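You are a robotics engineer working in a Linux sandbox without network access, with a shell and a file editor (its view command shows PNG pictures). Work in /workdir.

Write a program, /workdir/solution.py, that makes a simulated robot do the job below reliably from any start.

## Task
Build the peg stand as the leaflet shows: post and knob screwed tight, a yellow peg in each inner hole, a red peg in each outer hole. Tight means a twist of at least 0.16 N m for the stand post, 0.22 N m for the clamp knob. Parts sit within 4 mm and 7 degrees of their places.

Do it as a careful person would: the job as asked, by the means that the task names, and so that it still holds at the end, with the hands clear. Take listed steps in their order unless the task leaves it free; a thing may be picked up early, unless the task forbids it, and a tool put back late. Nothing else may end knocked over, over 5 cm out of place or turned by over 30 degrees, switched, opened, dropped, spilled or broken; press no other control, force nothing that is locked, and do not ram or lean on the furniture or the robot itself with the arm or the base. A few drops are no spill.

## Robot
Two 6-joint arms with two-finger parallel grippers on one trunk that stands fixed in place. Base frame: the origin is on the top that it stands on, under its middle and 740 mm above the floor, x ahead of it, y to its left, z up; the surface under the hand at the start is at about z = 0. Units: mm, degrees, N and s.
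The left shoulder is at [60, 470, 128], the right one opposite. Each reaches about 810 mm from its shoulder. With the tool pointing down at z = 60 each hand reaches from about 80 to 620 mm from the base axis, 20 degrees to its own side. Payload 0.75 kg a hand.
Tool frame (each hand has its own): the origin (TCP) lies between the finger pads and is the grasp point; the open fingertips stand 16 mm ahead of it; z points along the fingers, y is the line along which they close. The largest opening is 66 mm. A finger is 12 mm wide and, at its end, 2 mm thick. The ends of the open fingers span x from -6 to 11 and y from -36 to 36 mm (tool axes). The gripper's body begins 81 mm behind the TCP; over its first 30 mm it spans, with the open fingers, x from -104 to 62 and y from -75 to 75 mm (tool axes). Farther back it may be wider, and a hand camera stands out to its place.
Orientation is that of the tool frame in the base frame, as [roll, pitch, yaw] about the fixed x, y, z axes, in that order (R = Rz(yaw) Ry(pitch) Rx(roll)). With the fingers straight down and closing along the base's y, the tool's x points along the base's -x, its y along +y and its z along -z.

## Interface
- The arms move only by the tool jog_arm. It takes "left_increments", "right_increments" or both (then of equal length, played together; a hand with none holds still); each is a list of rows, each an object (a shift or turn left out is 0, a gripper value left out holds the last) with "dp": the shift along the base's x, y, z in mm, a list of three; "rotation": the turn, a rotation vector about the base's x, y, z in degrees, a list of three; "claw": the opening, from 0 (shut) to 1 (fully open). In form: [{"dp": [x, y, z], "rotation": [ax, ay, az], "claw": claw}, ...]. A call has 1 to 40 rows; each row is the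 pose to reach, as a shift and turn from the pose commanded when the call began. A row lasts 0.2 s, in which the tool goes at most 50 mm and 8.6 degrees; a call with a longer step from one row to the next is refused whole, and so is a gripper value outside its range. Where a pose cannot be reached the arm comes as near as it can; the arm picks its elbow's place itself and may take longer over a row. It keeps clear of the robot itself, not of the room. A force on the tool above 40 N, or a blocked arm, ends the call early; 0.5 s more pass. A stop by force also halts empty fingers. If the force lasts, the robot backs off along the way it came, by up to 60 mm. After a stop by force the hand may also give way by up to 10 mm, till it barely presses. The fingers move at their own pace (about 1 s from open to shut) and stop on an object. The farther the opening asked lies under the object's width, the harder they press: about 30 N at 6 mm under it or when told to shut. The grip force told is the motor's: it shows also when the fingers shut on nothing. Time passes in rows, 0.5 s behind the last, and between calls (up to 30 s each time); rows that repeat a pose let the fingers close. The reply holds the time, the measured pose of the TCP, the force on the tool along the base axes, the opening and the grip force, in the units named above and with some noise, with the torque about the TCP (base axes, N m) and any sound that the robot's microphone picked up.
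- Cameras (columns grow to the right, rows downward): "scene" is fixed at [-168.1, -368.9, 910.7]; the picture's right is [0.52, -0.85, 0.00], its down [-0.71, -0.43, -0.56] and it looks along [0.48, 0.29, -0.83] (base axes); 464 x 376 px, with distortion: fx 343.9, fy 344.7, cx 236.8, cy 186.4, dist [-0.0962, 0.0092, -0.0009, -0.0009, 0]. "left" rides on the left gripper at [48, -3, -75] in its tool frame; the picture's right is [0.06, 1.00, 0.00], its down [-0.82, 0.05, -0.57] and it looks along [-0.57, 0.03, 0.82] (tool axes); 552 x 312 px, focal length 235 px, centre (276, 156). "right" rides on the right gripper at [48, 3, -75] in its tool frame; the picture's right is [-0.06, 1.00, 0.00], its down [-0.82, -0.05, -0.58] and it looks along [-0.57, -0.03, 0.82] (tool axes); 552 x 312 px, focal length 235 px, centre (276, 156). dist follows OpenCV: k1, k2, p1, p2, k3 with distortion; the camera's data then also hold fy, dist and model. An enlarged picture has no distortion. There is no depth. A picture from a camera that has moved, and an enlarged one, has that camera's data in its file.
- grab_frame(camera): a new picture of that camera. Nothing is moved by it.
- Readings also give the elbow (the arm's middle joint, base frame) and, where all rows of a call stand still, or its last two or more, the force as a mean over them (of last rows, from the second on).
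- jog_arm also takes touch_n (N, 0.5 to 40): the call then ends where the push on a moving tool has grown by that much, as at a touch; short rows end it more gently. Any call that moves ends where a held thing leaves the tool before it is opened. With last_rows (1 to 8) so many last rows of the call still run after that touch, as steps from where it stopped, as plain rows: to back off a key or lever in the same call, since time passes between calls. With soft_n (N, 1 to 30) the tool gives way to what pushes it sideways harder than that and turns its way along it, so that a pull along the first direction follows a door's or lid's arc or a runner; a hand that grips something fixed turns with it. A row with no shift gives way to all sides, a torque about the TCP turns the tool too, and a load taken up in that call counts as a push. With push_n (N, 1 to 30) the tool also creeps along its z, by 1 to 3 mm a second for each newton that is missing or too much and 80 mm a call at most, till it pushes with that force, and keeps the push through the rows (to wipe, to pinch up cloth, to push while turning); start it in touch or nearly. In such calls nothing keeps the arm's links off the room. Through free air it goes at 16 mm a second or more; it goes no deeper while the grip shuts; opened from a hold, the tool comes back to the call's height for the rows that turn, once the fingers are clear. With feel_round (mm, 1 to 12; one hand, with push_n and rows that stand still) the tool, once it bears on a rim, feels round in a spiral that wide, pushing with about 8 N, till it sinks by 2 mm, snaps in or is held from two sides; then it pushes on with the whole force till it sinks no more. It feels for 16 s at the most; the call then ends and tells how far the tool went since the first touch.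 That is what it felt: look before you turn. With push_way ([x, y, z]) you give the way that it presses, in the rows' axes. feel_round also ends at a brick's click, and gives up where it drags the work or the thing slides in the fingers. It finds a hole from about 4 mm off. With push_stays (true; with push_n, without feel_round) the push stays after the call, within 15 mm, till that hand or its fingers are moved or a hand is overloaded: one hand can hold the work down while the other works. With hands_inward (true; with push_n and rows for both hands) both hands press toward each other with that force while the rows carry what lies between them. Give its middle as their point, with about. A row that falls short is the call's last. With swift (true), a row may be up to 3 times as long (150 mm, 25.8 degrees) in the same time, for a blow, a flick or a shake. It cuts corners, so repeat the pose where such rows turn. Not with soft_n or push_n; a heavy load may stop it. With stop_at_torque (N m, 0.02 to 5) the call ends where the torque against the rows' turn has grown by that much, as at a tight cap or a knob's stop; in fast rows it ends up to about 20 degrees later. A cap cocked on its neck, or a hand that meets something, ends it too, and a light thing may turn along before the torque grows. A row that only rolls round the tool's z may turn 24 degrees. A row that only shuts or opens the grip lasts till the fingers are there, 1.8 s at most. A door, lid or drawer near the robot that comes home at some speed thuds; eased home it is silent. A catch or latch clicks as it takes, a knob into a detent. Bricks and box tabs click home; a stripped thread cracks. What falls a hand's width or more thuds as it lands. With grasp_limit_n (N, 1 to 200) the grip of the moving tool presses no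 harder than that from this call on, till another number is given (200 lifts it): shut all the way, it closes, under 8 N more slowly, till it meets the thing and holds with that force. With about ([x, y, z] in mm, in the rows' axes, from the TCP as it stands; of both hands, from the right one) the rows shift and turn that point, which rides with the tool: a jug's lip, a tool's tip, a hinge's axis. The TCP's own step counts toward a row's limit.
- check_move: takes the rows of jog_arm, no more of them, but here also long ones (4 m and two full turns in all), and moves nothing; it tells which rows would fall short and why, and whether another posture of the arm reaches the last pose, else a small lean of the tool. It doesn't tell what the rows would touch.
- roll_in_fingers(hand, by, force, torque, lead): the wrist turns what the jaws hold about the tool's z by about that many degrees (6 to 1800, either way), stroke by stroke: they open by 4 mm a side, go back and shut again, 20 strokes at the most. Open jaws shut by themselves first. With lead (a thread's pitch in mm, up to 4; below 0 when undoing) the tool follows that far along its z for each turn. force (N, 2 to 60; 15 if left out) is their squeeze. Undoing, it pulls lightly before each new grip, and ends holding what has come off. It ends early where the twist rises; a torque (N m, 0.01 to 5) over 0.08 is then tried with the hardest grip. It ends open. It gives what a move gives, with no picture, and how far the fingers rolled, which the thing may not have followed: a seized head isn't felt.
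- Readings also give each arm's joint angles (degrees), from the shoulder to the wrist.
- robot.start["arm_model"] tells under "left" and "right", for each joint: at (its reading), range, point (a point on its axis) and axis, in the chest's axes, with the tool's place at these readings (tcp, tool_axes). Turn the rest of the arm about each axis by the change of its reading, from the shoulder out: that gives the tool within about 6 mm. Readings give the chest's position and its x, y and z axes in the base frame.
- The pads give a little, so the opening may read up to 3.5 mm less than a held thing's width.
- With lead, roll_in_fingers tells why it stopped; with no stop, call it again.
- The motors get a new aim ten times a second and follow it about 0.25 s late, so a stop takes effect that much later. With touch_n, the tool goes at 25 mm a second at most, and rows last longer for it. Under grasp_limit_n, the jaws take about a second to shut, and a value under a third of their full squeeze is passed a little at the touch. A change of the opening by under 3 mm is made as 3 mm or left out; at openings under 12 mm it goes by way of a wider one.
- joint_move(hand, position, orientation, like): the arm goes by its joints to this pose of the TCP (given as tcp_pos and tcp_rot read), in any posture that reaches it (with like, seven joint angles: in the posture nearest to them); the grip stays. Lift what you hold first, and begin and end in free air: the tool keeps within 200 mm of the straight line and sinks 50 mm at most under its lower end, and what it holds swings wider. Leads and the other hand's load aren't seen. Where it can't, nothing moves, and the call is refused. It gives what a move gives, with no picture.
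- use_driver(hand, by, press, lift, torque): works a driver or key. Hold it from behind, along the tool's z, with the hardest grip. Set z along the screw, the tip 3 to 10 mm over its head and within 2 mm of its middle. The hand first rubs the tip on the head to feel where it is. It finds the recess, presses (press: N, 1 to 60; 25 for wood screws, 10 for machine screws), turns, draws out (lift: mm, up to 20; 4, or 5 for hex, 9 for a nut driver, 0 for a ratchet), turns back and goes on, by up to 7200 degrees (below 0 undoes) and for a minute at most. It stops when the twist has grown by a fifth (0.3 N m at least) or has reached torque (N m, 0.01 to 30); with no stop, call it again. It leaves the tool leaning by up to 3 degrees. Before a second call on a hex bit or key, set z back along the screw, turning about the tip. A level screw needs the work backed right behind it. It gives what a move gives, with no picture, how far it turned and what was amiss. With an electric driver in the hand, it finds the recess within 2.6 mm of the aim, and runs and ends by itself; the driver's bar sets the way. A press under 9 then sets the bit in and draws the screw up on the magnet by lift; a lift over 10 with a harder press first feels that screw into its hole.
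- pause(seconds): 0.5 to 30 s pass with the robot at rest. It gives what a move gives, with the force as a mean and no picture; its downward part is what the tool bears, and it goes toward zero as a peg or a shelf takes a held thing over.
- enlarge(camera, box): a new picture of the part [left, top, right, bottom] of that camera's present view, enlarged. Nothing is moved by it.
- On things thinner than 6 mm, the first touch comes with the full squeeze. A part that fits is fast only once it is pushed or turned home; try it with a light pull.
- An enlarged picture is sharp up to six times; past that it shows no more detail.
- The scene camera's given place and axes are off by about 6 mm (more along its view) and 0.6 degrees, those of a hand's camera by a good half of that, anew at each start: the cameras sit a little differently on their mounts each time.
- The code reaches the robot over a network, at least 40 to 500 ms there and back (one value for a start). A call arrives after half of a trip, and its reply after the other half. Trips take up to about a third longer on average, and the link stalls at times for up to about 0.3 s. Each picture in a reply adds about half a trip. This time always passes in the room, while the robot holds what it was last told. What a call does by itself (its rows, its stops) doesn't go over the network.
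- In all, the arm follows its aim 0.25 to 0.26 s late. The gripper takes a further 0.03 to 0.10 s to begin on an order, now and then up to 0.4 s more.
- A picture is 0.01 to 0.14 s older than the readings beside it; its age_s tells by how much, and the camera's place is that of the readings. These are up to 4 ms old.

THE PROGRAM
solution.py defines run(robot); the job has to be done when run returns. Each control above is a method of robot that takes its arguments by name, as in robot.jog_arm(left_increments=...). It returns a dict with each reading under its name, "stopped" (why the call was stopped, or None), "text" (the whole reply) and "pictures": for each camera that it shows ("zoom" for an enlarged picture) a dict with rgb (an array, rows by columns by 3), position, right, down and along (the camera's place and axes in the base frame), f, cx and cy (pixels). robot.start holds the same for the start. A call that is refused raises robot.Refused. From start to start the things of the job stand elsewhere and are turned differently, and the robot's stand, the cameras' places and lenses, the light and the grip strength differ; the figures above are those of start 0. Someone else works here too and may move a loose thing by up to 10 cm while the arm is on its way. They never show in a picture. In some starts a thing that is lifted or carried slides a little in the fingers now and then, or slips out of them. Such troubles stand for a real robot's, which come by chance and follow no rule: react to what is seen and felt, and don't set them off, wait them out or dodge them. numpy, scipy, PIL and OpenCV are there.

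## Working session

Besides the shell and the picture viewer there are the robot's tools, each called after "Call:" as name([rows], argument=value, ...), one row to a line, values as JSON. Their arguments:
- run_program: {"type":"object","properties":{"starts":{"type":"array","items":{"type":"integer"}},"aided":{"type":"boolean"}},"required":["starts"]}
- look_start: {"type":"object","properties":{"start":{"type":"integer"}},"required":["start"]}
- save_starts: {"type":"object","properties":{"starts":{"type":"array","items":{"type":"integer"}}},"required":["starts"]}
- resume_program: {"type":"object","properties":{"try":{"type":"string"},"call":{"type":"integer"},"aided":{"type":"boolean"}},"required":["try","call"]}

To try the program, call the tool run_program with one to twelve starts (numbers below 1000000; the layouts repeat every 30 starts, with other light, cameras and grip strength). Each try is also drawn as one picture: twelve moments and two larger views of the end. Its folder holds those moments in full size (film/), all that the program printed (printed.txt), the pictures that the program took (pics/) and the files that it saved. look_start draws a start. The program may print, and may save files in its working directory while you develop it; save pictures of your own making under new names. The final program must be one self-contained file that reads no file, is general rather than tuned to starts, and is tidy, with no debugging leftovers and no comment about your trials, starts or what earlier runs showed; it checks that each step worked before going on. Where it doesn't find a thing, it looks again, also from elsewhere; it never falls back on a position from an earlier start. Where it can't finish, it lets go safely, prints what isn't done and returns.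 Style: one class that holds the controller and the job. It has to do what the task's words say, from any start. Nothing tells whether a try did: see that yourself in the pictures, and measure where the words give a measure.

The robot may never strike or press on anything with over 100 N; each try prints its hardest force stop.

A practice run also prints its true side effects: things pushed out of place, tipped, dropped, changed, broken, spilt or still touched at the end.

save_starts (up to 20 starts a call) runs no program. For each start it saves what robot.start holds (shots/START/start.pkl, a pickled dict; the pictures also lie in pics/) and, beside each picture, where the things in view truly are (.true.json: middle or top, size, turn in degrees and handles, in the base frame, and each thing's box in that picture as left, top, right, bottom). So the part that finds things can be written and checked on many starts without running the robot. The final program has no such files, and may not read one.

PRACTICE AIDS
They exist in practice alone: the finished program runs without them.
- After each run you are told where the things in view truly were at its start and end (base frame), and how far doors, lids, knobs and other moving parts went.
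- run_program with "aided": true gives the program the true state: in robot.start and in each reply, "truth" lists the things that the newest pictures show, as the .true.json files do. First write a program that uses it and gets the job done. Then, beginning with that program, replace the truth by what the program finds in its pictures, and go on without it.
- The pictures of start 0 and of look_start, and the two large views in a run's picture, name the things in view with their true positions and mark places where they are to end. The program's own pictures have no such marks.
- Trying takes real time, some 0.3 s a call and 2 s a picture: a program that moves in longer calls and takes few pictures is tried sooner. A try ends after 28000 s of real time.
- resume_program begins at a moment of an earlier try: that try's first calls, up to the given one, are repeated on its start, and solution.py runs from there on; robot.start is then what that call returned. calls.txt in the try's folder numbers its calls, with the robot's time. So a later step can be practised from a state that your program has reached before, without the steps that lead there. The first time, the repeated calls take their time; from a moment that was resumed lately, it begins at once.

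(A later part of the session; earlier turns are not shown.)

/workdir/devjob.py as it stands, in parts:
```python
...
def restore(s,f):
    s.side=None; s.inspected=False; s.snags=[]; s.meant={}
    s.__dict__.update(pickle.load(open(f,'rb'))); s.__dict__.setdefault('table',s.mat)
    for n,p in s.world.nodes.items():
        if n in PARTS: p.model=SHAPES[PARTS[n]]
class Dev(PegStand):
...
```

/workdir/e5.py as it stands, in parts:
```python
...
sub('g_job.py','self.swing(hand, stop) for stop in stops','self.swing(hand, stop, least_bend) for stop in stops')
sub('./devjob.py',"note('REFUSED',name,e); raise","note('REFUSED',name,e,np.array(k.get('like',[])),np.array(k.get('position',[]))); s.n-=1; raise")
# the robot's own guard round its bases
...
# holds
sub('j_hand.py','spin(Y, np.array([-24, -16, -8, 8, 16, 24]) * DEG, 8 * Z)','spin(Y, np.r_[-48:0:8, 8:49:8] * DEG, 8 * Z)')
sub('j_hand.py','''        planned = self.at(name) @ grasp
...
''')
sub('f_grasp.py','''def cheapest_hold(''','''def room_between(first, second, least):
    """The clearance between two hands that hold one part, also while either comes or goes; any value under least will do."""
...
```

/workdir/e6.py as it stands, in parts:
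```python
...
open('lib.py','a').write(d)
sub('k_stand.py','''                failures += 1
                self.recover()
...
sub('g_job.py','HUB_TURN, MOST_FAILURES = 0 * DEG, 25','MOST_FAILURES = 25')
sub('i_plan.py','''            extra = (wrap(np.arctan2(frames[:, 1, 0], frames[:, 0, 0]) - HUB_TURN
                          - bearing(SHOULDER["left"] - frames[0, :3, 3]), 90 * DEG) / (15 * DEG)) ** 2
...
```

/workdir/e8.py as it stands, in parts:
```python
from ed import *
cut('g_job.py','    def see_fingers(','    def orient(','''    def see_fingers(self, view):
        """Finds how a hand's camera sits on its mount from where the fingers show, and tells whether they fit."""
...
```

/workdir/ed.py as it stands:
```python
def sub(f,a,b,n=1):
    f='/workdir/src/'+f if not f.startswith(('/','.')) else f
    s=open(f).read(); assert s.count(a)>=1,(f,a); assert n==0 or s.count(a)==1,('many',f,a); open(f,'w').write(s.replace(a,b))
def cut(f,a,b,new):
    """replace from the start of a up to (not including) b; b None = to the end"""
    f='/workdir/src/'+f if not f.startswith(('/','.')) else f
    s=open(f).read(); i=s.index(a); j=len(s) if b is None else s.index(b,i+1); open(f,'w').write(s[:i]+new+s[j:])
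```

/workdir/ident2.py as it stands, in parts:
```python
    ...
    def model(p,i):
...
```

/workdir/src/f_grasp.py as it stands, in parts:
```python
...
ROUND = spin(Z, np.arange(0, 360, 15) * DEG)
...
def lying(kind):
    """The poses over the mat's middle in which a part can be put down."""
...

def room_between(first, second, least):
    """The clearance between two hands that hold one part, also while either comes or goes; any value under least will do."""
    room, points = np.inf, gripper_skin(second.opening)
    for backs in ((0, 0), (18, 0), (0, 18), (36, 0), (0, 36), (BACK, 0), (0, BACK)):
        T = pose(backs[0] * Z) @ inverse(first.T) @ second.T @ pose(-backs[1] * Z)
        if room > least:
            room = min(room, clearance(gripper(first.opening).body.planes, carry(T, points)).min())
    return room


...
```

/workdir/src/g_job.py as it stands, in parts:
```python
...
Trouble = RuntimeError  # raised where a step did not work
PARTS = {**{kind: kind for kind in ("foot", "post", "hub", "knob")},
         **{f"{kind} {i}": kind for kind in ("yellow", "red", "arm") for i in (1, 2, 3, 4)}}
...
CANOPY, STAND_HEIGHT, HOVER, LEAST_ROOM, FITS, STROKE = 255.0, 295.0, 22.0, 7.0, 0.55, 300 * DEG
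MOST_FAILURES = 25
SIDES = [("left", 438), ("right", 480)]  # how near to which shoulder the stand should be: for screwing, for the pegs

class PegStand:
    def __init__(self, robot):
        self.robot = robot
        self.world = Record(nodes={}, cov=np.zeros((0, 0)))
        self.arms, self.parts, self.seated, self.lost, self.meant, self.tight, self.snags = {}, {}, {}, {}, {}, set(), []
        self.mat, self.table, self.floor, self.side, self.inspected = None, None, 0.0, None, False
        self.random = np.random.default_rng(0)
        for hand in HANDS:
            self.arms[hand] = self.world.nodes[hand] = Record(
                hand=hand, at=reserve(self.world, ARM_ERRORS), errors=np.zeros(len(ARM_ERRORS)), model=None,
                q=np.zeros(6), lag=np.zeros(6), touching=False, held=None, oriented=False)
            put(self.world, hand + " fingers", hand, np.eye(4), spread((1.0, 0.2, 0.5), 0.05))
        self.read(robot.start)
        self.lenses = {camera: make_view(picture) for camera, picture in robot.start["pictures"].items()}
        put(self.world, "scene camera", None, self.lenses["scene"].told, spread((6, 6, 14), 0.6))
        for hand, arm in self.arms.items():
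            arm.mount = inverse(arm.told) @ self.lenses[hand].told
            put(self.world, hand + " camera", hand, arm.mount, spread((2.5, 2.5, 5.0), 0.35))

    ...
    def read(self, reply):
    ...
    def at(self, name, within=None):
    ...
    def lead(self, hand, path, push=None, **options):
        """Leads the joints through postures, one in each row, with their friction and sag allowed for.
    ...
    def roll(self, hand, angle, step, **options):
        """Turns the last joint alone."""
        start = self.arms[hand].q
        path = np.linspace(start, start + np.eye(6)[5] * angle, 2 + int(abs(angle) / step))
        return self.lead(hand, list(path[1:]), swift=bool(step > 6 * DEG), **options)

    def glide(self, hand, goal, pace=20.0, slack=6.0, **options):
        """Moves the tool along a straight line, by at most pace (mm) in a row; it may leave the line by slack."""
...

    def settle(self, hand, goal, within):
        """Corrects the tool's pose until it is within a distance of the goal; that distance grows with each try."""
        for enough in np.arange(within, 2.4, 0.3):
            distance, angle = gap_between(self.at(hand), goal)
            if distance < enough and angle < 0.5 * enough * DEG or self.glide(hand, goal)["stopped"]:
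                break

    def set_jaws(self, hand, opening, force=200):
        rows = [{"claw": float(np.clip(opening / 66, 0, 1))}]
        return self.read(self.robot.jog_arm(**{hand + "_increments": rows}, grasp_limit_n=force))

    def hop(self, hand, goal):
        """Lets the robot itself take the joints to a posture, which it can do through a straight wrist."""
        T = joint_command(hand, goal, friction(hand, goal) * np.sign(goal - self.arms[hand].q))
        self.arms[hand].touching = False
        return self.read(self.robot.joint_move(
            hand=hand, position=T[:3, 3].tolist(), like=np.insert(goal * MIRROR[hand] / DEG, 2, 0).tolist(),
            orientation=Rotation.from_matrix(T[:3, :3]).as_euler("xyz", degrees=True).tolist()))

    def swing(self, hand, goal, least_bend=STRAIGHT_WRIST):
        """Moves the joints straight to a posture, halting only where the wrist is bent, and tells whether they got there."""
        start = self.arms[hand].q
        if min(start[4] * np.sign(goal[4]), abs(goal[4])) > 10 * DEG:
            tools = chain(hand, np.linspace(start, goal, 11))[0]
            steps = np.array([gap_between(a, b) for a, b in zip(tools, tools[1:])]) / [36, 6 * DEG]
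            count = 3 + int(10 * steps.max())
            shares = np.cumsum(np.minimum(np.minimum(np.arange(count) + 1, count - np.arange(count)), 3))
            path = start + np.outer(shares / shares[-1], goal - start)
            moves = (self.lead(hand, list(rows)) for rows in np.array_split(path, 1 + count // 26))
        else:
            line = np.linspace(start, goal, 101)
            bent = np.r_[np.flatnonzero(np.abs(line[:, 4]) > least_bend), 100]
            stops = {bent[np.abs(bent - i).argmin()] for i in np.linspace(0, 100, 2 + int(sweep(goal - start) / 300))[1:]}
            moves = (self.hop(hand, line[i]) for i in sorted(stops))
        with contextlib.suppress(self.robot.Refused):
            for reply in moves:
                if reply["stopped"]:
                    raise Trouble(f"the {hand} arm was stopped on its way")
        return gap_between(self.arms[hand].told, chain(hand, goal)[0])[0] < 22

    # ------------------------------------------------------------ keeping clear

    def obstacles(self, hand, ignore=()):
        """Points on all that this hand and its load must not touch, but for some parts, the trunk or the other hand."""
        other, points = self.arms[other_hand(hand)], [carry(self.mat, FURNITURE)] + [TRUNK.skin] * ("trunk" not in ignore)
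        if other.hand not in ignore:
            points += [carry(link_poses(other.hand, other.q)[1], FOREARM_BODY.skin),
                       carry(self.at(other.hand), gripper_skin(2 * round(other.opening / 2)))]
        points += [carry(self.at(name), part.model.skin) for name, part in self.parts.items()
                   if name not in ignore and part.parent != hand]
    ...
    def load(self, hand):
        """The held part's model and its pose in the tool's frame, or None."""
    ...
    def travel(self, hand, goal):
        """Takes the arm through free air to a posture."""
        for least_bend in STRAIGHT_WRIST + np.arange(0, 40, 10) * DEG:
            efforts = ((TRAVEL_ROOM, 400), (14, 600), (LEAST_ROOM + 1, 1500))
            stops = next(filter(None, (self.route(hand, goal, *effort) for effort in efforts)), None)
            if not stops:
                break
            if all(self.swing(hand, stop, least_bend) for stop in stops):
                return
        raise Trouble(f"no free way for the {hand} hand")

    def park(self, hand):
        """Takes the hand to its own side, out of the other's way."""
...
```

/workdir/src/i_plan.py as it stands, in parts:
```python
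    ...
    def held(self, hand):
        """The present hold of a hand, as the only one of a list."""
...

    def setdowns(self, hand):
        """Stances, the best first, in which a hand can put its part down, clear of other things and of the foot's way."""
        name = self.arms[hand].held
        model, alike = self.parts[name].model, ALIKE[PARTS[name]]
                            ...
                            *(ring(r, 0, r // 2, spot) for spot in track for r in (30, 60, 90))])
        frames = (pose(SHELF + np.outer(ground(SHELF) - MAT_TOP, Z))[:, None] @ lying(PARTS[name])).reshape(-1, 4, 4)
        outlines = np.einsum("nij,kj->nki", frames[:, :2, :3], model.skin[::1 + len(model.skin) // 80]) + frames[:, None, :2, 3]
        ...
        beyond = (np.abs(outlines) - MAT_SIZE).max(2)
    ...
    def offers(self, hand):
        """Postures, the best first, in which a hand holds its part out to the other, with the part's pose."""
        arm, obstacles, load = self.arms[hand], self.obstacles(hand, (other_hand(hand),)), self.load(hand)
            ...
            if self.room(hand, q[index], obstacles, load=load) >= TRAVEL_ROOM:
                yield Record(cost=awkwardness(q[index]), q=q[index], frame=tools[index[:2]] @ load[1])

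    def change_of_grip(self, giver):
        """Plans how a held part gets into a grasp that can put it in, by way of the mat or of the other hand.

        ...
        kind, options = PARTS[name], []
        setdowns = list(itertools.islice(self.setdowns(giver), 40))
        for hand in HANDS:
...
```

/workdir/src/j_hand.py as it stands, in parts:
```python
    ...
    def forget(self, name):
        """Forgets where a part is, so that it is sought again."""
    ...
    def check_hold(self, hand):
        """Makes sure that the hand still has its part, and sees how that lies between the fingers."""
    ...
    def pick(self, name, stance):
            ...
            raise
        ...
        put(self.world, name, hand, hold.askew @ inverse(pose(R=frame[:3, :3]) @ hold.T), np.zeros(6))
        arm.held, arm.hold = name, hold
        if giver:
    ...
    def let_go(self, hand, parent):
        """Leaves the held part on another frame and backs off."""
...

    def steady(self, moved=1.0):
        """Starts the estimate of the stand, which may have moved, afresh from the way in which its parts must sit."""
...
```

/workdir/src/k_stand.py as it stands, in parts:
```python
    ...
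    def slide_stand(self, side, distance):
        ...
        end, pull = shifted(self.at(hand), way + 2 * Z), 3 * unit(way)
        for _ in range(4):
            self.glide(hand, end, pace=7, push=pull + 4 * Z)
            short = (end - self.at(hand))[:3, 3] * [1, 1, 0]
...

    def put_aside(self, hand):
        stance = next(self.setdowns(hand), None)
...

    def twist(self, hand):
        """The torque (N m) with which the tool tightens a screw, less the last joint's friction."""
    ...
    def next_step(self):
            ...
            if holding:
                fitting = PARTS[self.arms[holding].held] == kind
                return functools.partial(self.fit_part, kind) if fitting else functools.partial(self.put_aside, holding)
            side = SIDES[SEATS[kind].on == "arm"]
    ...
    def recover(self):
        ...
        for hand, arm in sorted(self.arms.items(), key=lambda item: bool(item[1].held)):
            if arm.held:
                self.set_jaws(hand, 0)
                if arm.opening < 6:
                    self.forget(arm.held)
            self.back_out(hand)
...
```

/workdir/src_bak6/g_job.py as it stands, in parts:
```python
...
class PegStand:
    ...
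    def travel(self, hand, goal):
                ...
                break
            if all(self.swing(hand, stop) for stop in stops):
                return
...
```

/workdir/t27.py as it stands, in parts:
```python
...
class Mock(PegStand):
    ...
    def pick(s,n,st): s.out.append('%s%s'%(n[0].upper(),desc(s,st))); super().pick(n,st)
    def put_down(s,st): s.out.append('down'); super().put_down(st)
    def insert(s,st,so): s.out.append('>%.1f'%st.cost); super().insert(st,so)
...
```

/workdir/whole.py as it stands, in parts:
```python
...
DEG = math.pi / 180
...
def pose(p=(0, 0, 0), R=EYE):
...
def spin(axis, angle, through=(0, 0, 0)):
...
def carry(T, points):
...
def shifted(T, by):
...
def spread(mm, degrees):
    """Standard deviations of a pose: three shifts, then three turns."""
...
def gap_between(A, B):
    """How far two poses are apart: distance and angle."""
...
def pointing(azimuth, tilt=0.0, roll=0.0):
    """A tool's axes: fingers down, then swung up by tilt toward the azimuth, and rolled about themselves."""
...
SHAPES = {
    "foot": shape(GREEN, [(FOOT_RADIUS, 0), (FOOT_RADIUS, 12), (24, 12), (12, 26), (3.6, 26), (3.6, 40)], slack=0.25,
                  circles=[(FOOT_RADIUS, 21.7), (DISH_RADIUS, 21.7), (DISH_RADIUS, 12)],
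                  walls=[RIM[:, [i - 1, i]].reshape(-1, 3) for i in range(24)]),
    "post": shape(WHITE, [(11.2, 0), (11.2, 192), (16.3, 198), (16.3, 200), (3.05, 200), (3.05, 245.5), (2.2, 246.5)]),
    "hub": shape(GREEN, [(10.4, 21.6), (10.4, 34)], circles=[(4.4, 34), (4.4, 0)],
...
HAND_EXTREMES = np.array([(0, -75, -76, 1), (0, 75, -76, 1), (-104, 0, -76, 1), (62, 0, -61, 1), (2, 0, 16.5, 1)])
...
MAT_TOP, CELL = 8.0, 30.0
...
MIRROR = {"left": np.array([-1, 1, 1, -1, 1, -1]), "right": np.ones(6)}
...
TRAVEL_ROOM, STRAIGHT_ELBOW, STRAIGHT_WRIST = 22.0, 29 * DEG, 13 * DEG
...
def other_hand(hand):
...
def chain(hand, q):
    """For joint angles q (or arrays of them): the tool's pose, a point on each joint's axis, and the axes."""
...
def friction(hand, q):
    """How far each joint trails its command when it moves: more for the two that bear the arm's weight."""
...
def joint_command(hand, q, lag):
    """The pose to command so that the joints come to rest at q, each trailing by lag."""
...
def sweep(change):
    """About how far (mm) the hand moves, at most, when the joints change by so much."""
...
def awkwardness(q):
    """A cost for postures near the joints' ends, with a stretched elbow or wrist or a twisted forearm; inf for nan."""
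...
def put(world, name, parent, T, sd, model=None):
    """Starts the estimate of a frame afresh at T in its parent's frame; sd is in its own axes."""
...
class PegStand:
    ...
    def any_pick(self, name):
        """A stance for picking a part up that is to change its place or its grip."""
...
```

```bash
cd /workdir && cp -r src src_bak8 && cat > e9.py <<'E'
from ed import *
cut('g_job.py','    def settle(','    def set_jaws(','''    def settle(self, hand, goal, within):
        """Corrects the tool's pose until it is blocked or within a distance of the goal; that distance grows with each try."""
        before = np.inf
        for enough in np.arange(within, 2.4, 0.3):
            distance, angle = gap_between(self.at(hand), goal)
            there, blocked = distance < enough and angle < 0.5 * enough * DEG, distance > max(4, before - 1.5)
            if there or blocked or self.glide(hand, goal)["stopped"]:
                break
            before = distance

''')
cut('g_job.py','    def hop(','    # ------------------------------------------------------------ keeping clear','''    def hop(self, hand, goal):
        """Takes the joints through a straight wrist to a posture: the robot does that itself, or else they are led slowly."""
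        arm = self.arms[hand]
        T = joint_command(hand, goal, friction(hand, goal) * np.sign(goal - arm.q))
        try:
            reply = self.robot.joint_move(
                hand=hand, position=T[:3, 3].tolist(), like=np.insert(goal * MIRROR[hand] / DEG, 2, 0).tolist(),
                orientation=Rotation.from_matrix(T[:3, :3]).as_euler("xyz", degrees=True).tolist())
        except self.robot.Refused:
            count = min(40, 6 + int(np.abs(goal - arm.q).max() / (2.5 * DEG)))
            return self.lead(hand, np.linspace(arm.q, goal, count + 1)[1:])
        arm.touching = False
        return self.read(reply)

    def swing(self, hand, goal):
        """Moves the joints straight to a posture, halting only where the wrist is bent, and tells whether they got there."""
        arm, start = self.arms[hand], self.arms[hand].q
        stays_bent = min(start[4] * np.sign(goal[4]), abs(goal[4])) > 10 * DEG
        if stays_bent:
            tools = chain(hand, np.linspace(start, goal, 11))[0]
            steps = np.array([gap_between(a, b) for a, b in zip(tools, tools[1:])]) / [36, 6 * DEG]
            count = 3 + int(10 * steps.max())
            shares = np.cumsum(np.minimum(np.minimum(np.arange(count) + 1, count - np.arange(count)), 3))
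            legs = np.array_split(start + np.outer(shares / shares[-1], goal - start), 1 + count // 26)
        else:
            line = np.linspace(start, goal, 101)
            bent = np.r_[np.flatnonzero(np.abs(line[:, 4]) > STRAIGHT_WRIST), 100]
            stops = {bent[np.abs(bent - i).argmin()] for i in np.linspace(0, 100, 2 + int(sweep(goal - start) / 300))[1:]}
            legs = line[sorted(stops), None]
        with contextlib.suppress(self.robot.Refused):
            for leg in legs:
                if (self.lead(hand, leg) if stays_bent else self.hop(hand, leg[-1]))["stopped"]:
                    raise Trouble(f"the {hand} arm was stopped on its way")
                if abs(arm.q[3] - leg[-1, 3]) > 60 * DEG:
                    return False
        return gap_between(arm.told, chain(hand, goal)[0])[0] < 22

''')
sub('g_job.py','''        for least_bend in STRAIGHT_WRIST + np.arange(0, 40, 10) * DEG:
''','''        for _ in range(4):
''')
sub('g_job.py','self.swing(hand, stop, least_bend)','self.swing(hand, stop)')
sub('g_job.py','held=None, oriented=False)','held=None, mishaps=0, oriented=False)')
sub('g_job.py','return self.lead(hand, list(path[1:]), swift','return self.lead(hand, path[1:], swift')
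sub('f_grasp.py','''def room_between(''','''def dangling(model, T):
    """The poses, just above the mat's middle, from which a part that is at T in a tool's frame has least far to fall."""
    found = []
    for tool in pose(R=pointing(0, *np.mgrid[5:66:20, 0:360:30].reshape(2, -1) * DEG)):
        lowest = min(carry(tool @ T, model.corners)[:, 2].min() - 3, carry(tool, HAND_EXTREMES[:, :3])[:, 2].min() - 8)
        found.append(shifted(tool @ T, np.r_[-carry(tool @ T, model.middle)[:2], MAT_TOP - lowest]))
    found.sort(key=lambda frame: carry(frame, model.middle)[2])
    return np.concatenate([ROUND[::2] @ frame for frame in found[:5]])


def room_between(''')
sub('i_plan.py','''    def setdowns(self, hand):
        """Stances, the best first, in which a hand can put its part down, clear of other things and of the foot's way."""''','''    def setdowns(self, hand, rests):
        """Stances, the best first, in which a hand can put its part down in one of the rests, clear of other things
        and of the foot's way."""''')
sub('i_plan.py','@ lying(PARTS[name])).reshape','@ rests).reshape')
sub('i_plan.py','self.setdowns(giver), 40','self.setdowns(giver, lying(kind)), 40')
sub('i_plan.py','yield Record(cost=awkwardness(q[index]), q=q[index], frame','yield Record(cost=awkwardness(q[index]), risen=q[index], frame')
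sub('i_plan.py','"""Postures, the best first, in which a hand holds its part out to the other, with the part\'s pose."""','"""Stances, the best first, in which a hand holds its part out to the other."""')
sub('j_hand.py','arm.held, arm.hold = name, hold','arm.held, arm.hold, arm.mishaps = name, hold, 0')
cut('j_hand.py','    def put_down(','    def steady(','''    def bring(self, hand, posture):
        """Carries the held part to a posture, and makes sure that it still lies in the fingers as it did."""
        name, hold = self.arms[hand].held, self.held(hand)[0].T
        self.travel(hand, posture)
        self.check_hold(hand)
        if np.greater(gap_between(hold, self.at(hand, name)), (5, 6 * DEG)).any():
            raise Trouble(f"the {name} has shifted in the fingers")

    def put_down(self, stance):
        """Lowers the held part onto the mat from above its place, and lets go."""
        hand, name = stance.hand, self.arms[stance.hand].held
        for height, pace in ((10, 10), (-0.5, 2.5)):
            self.glide(hand, shifted(stance.frame, (height + stance.drop) * Z) @ self.at(hand, name), pace, push=0 * Z)
        self.let_go(hand, "mat")
        put(self.world, name, "mat", inverse(self.mat) @ stance.frame, spread(2, 2))

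    def put_aside(self, hand):
        """Puts the held part down out of the way. After a mishap it is then sought anew, and after many it is let go
        just above the mat, however it is turned."""
        arm = self.arms[hand]
        name, anyhow = arm.held, arm.mishaps > MOST_MISHAPS
        self.park(other_hand(hand))
        stance = next(self.setdowns(hand, dangling(*self.load(hand)) if anyhow else lying(PARTS[name])), None)
        if stance is None:
            raise Trouble(f"no room to put the {name} down")
        (self.travel if anyhow else self.bring)(hand, stance.risen)
        self.put_down(stance)
        if arm.mishaps:
            self.meant = {}
            self.forget(name)

    def regrip(self, giver):
        """Takes the held part anew, off the mat or with the other hand."""
        name = self.arms[giver].held
        self.park(other_hand(giver))
        stop, stance = self.change_of_grip(giver)
        self.bring(giver, stop.risen)
        if hasattr(stop, "drop"):
            self.put_down(stop)
        self.pick(name, stance)

''')
cut('k_stand.py','    def put_aside(','    def twist(','')
sub('k_stand.py','''                fitting = PARTS[self.arms[holding].held] == kind
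''','''                fitting = PARTS[self.arms[holding].held] == kind and self.arms[holding].mishaps < MOST_MISHAPS
''')
sub('k_stand.py','''            if arm.held:
                self.set_jaws(hand, 0)
''','''            if arm.held:
                arm.mishaps += 1
                self.set_jaws(hand, 0)
''')
sub('g_job.py','MOST_FAILURES = 25\n','MOST_FAILURES, MOST_MISHAPS = 25, 3  # failed steps: in all, and while a part stays in one hold\n')
E
python e9.py && python -c "import lib" && grep -n "\.q\b" src/i_plan.py src/j_hand.py | head; cat t27.py | head -40; ls v/state*.pkl
```

```text
from mock import *
import traceback
lib.note=lambda *a:0
class Mock(PegStand):
    def twist(s,h): return 1.0
    def lead(s,h,path,push=None,**k):
        if np.abs(np.diff([s.arms[h].q,*path],axis=0))[:,:5].max()>25*DEG: s.out.append('JUMP')
        setq(s,h,path[-1]); s.t+=.2*len(path)+.9; s.k+=('stop_at_torque' in k)
        return {'stopped':'torque' if 'stop_at_torque' in k and s.k%4==0 else None}
    def swing(s,h,g,*a): s.t+=1.5+np.abs(g-s.arms[h].q)@LEVERS/250; setq(s,h,g); return True
    def set_jaws(s,h,o,force=200):
        a=s.arms[h]; s.t+=1.5
        if o==0:
            P=carry(inverse(s.at(h)),np.vstack([carry(s.at(n),skin(p.model.solids,2) if norm(carry(s.at(n),p.model.middle)-s.at(h)[:3,3])<p.model.radius+10 else p.model.skin) for n,p in s.parts.items()]))
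            P=P[(abs(P[:,0]-2)<5)&(P[:,2]<16)&(P[:,2]>-10)&(abs(P[:,1])<max(a.opening,getattr(getattr(a,"hold",0),"width",0) if a.held else 0)/2+1)]; o=np.ptp(P[:,1])-1 if len(P) else 0
        a.opening=o; a.model=gripper(round(o*2)/2)
    def picture(s,*a,**k): s.t+=.4; s.pics+=1
    def match(s,*a,**k): return collections.defaultdict(lambda:.8,dict.fromkeys(s.parts,.8))
    def pick(s,n,st): s.out.append('%s%s'%(n[0].upper(),desc(s,st))); super().pick(n,st)
    def put_down(s,st): s.out.append('down'); super().put_down(st)
    def insert(s,st,so): s.out.append('>%.1f'%st.cost); super().insert(st,so)
    def slide_stand(s,*a): s.out.append('slide'); super().slide_stand(*a)
    def screw(s,n): s.out.append('screw'); s.k=0; super().screw(n)
class Mock(Mock):
    def check_seat(s,h,n,**k):
        super().check_seat(h,n,**k)
        so=s.seated[n]
        if PARTS[n] in PEGS and so.presses==0: so.proud=3.0
        if n in ("arm 2","red 1","hub") and n not in s.done: s.done.add(n); s.lose(n)
    def press_home(s,n): s.out.append("press"); super().press_home(n)
    def seek_in_place(s,n): s.out.append("inplace"); super().seek_in_place(n)
for s in [int(a) for a in sys.argv[1:]]:
    if not os.path.exists(f'v/state{s}.pkl'): continue
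    j=load(s,Mock); j.lost={}; j.done=set(); j.inspected=False; j.out=[]; j.t=j.pics=j.k=0; t=time.time(); bad=0
    for n in PARTS:
        if n not in j.parts: j.parts[n]=put(j.world,n,'mat',pose([100,100,0])@lying('arm')[3],np.ones(6),SHAPES[PARTS[n]])
    for i in range(60):
        step=j.next_step()
        if not step or bad>6: break
        try: step()
v/state0.pkl
v/state1.pkl
v/state10.pkl
v/state11.pkl
v/state12.pkl
v/state13.pkl
v/state14.pkl
v/state15.pkl
v/state16.pkl
v/state17.pkl
v/state18.pkl
v/state19.pkl
v/state2.pkl
v/state20.pkl
v/state21.pkl
v/state22.pkl
v/state23.pkl
v/state24.pkl
v/state26.pkl
v/state3.pkl
v/state4.pkl
v/state5.pkl
v/state6.pkl
v/state7.pkl
v/state8.pkl
v/state9.pkl
```

```bash
cd /workdir && cat > e10.py <<'E'
from ed import *
sub('j_hand.py','''            self.meant = {}
            self.forget(name)''','''            self.forget(name)''')
sub('j_hand.py','''        put(self.world, name, "mat", inverse(self.mat) @ stance.frame, spread(2, 2))
''','''        put(self.world, name, "mat", inverse(self.mat) @ stance.frame, spread(2, 2))
        self.meant = {}
''')
sub('./devjob.py','''    for n,p in s.world.nodes.items():
        if n in PARTS''','''    for a in s.arms.values(): a.__dict__.setdefault('mishaps',0)
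    for n,p in s.world.nodes.items():
        if n in PARTS''')
E
python e10.py; python -c "import lib"; cat mock.py | head -40; sed -n '/^class Mock/,/^for s in/p' t11.py | head -n -1 > /tmp/mockcls.py
(echo "from mock import *"; echo "import traceback"; echo "lib.note=lambda *a:0"; cat /tmp/mockcls.py; cat <<'E'
for s in [int(a) for a in sys.argv[1:]]:
    rng=np.random.default_rng(s)
    for n in ('post','hub','arm 1','arm 2','knob','yellow 1'):
        j=load(s,Mock); j.lost={}; j.inspected=False; j.out=[]; j.t=j.pics=j.k=0; t=time.time()
        for a in j.arms.values(): a.mishaps=0
        try:
            st=j.any_pick(n); j.pick(n,st); h=st.hand; ang=rng.uniform(25,60)*rng.choice([-1,1])
            j.parts[n].T=spin(Y,ang*DEG,8*Z)@j.parts[n].T; j.arms[h].mishaps=4
            got=[]; pd=j.put_down; j.put_down=lambda st:(got.append(st),pd(st))
            j.put_aside(h); st=got[0]; m=SHAPES[PARTS[n]]; F=inverse(j.mat)@st.frame
            print(s,n,h,'turn %.0f'%ang,'drop',st.drop,'mid',carry(F,m.middle),'lowest %.1f'%carry(F,m.corners)[:,2].min(),'flat mids',np.unique((lying(PARTS[n])@np.r_[m.middle,1])[:,2].round()),'cost %.1f cpu %.0f'%(st.cost,time.time()-t),flush=True)
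        except Trouble as e: print(s,n,'!!',e)
E
) > t42.py; export OMP_NUM_THREADS=1; nproc; for s in 4 13 12; do python t42.py $s > /tmp/o$s.txt 2>&1 & done; wait; cat /tmp/o4.txt /tmp/o13.txt /tmp/o12.txt
```

```text
from rp import *
from devjob import restore,pr
import lib
cv2.setNumThreads(1); np.set_printoptions(precision=1)
def load(s,cls=PegStand):
    j=cls.__new__(cls); restore(j,f'/workdir/v/state{s}.pkl'); j.seated={}; j.floor=0.0; j.tight=set(); j.mat=j.at('mat')
    for h,a in j.arms.items():
        a.opening=66; a.model=gripper(66); setq(j,h,nearest(a,pose(SHOULDER[h]*[1,1,0]+[220,0,300],pointing(0)),np.zeros(6)))
    return j
def setq(j,h,q):
    a=j.arms[h]; a.q=np.array(q); a.effects=joint_effects(h,a.q); a.residue=np.eye(4); a.told=chain(h,a.q)[0]
def footat(j,h,D,ymin=-80):
    c=[(x,y) for x in (-115,-100,-85) for y in range(ymin,111,5)]
    d=lambda p,h:norm((carry(j.mat,[*p,0])-SHOULDER[h])[:2])
    p=min(c,key=lambda p:(max(0,d(p,h)-D)/10)**2+d(p,other_hand(h))/200-p[0]/100); j.parts['foot'].T=pose([*p,8]); return p,round(d(p,'left')),round(d(p,'right'))
def seatit(j,n,so,S=np.eye(4)):
    j.parts[n].parent=so.on; j.parts[n].T=so.T@S; j.seated[n]=so
def desc(j,p):
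    t=angle_between(p.hold.T[:3,2],-Z)/DEG
    return '%s%.1f(t%.0f w%.0f)'%(p.hand[0],p.cost,t,p.hold.width)
1
4 post right turn 58 drop 0 mid [ 135.  -135.    45.9] lowest 20.2 flat mids [22.] cost 1.8 cpu 4
4 hub right turn 59 drop 0 mid [105.  -45.   38.8] lowest 11.0 flat mids [24. 34. 36.] cost 1.4 cpu 3
4 arm 1 left turn -28 drop 0 mid [105.  195.   27.8] lowest 11.0 flat mids [14. 20. 22.] cost 1.6 cpu 3
4 arm 2 left turn 38 drop 0 mid [105. 105.  36.] lowest 11.0 flat mids [14. 20. 22.] cost 1.3 cpu 2
4 knob right turn 53 drop 0 mid [ 105. -255.   24.] lowest 11.0 flat mids [17. 26.] cost 0.0 cpu 5
4 yellow 1 right turn -56 drop 0 mid [ 105.  -135.    24.6] lowest 11.0 flat mids [17.] cost 0.1 cpu 3
13 post right turn 55 drop 0 mid [ 105. -195.   73.] lowest 11.0 flat mids [22.] cost 2.6 cpu 4
13 hub left turn 53 drop 0 mid [105.  135.   28.8] lowest 11.0 flat mids [24. 34. 36.] cost 1.2 cpu 4
13 arm 1 left turn -34 drop 0 mid [105.  135.   32.5] lowest 11.0 flat mids [14. 20. 22.] cost 0.4 cpu 3
13 arm 2 left turn -58 drop 0 mid [105.  135.   41.5] lowest 11.0 flat mids [14. 20. 22.] cost 1.3 cpu 3
13 knob right turn 46 drop 0 mid [  45.  -315.    28.8] lowest 11.0 flat mids [17. 26.] cost 0.0 cpu 5
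13 yellow 1 right turn -57 drop 5 mid [ 105.  -315.    21.4] lowest 11.0 flat mids [17.] cost 7.0 cpu 3
12 post right turn 34 drop 0 mid [ 105. -135.   67.] lowest 11.0 flat mids [22.] cost 0.9 cpu 4
12 hub left turn 32 drop 0 mid [105.  135.   32.1] lowest 11.9 flat mids [24. 34. 36.] cost 1.2 cpu 3
12 arm 1 left turn 31 drop 0 mid [135.  225.   22.7] lowest 11.0 flat mids [14. 20. 22.] cost 1.2 cpu 3
12 arm 2 left turn -33 drop 0 mid [135.  195.   21.1] lowest 11.0 flat mids [14. 20. 22.] cost 3.0 cpu 3
12 knob right turn 48 drop 0 mid [ 105.  -315.    28.5] lowest 11.0 flat mids [17. 26.] cost 0.0 cpu 5
12 yellow 1 right turn -56 drop 0 mid [ 105.  -255.    24.3] lowest 11.0 flat mids [17.] cost 0.0 cpu 3
```

```bash
cd /workdir && export OMP_NUM_THREADS=1; timeout 550 python t11.py 13 4 12 2>&1 | cut -c1-700; cat runs/043_start94/solution.py
```

```text
13 slide Al0.0(t0 w27) down slide Pr0.0(t90) >0.0 screw Hl0.1(t20 w58) >0.2 Al1.4(t170 w27) Ar0.0(t30 w27) >0.1 Al0.0(t30 w27) >0.2 Al0.0(t20 w27) >0.1 Al0.0(t10 w27) >0.0 Kr0.0(t40 w32) >0.0 screw slide . . . . . . . . | sim 1345 pics 181 cpu 31
4 slide Pr0.6(t90) >0.0 screw Hr0.6(t40 w58) >0.6 Al0.0(t90 w11) >0.0 Al1.3(t0 w27) >0.0 Al0.0(t10 w27) >0.2 Al0.0(t20 w27) >0.0 Kr0.0(t40 w32) >0.0 screw slide . . . . . . . . | sim 1276 pics 173 cpu 26
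12 slide Al0.0(t0 w27) down slide Pl0.3(t90) >0.0 screw Hl0.3(t10 w58) >0.1 Al0.4(t90 w11) >0.1 Al1.0(t0 w27) >0.1 Al0.0(t0 w27) >0.5 Al0.0(t20 w27) >0.0 Kr0.0(t40 w32) >0.0 screw slide . . . . . . . . | sim 1284 pics 177 cpu 26
import sys; sys.path.insert(0,'/workdir')
import devjob, lib, numpy as np
def faults(rng,foot):
    f={('yellow',int(rng.integers(1,5))):float(rng.choice([0,15,40,80])),('red',int(rng.integers(1,4))):float(rng.choice([15,40,80,150]))}
    if min(np.hypot(*(np.array([[228,-56],[236,37],[228,65],[175,26],[314,-30]])-foot[:2]).T))>1.5:
        for k in rng.choice(['post','hub','knob'],2,replace=False): f[str(k),1]=float(rng.choice([0,30,60]))
    return f
def run(robot):
    lib.STOP_FAILS=16; lib.FAULTS=faults
    devjob.go_faulty(robot)
```

```bash
cd /workdir && cp runs/043_start94/solution.py solution.py
```

```text
(no output)
```

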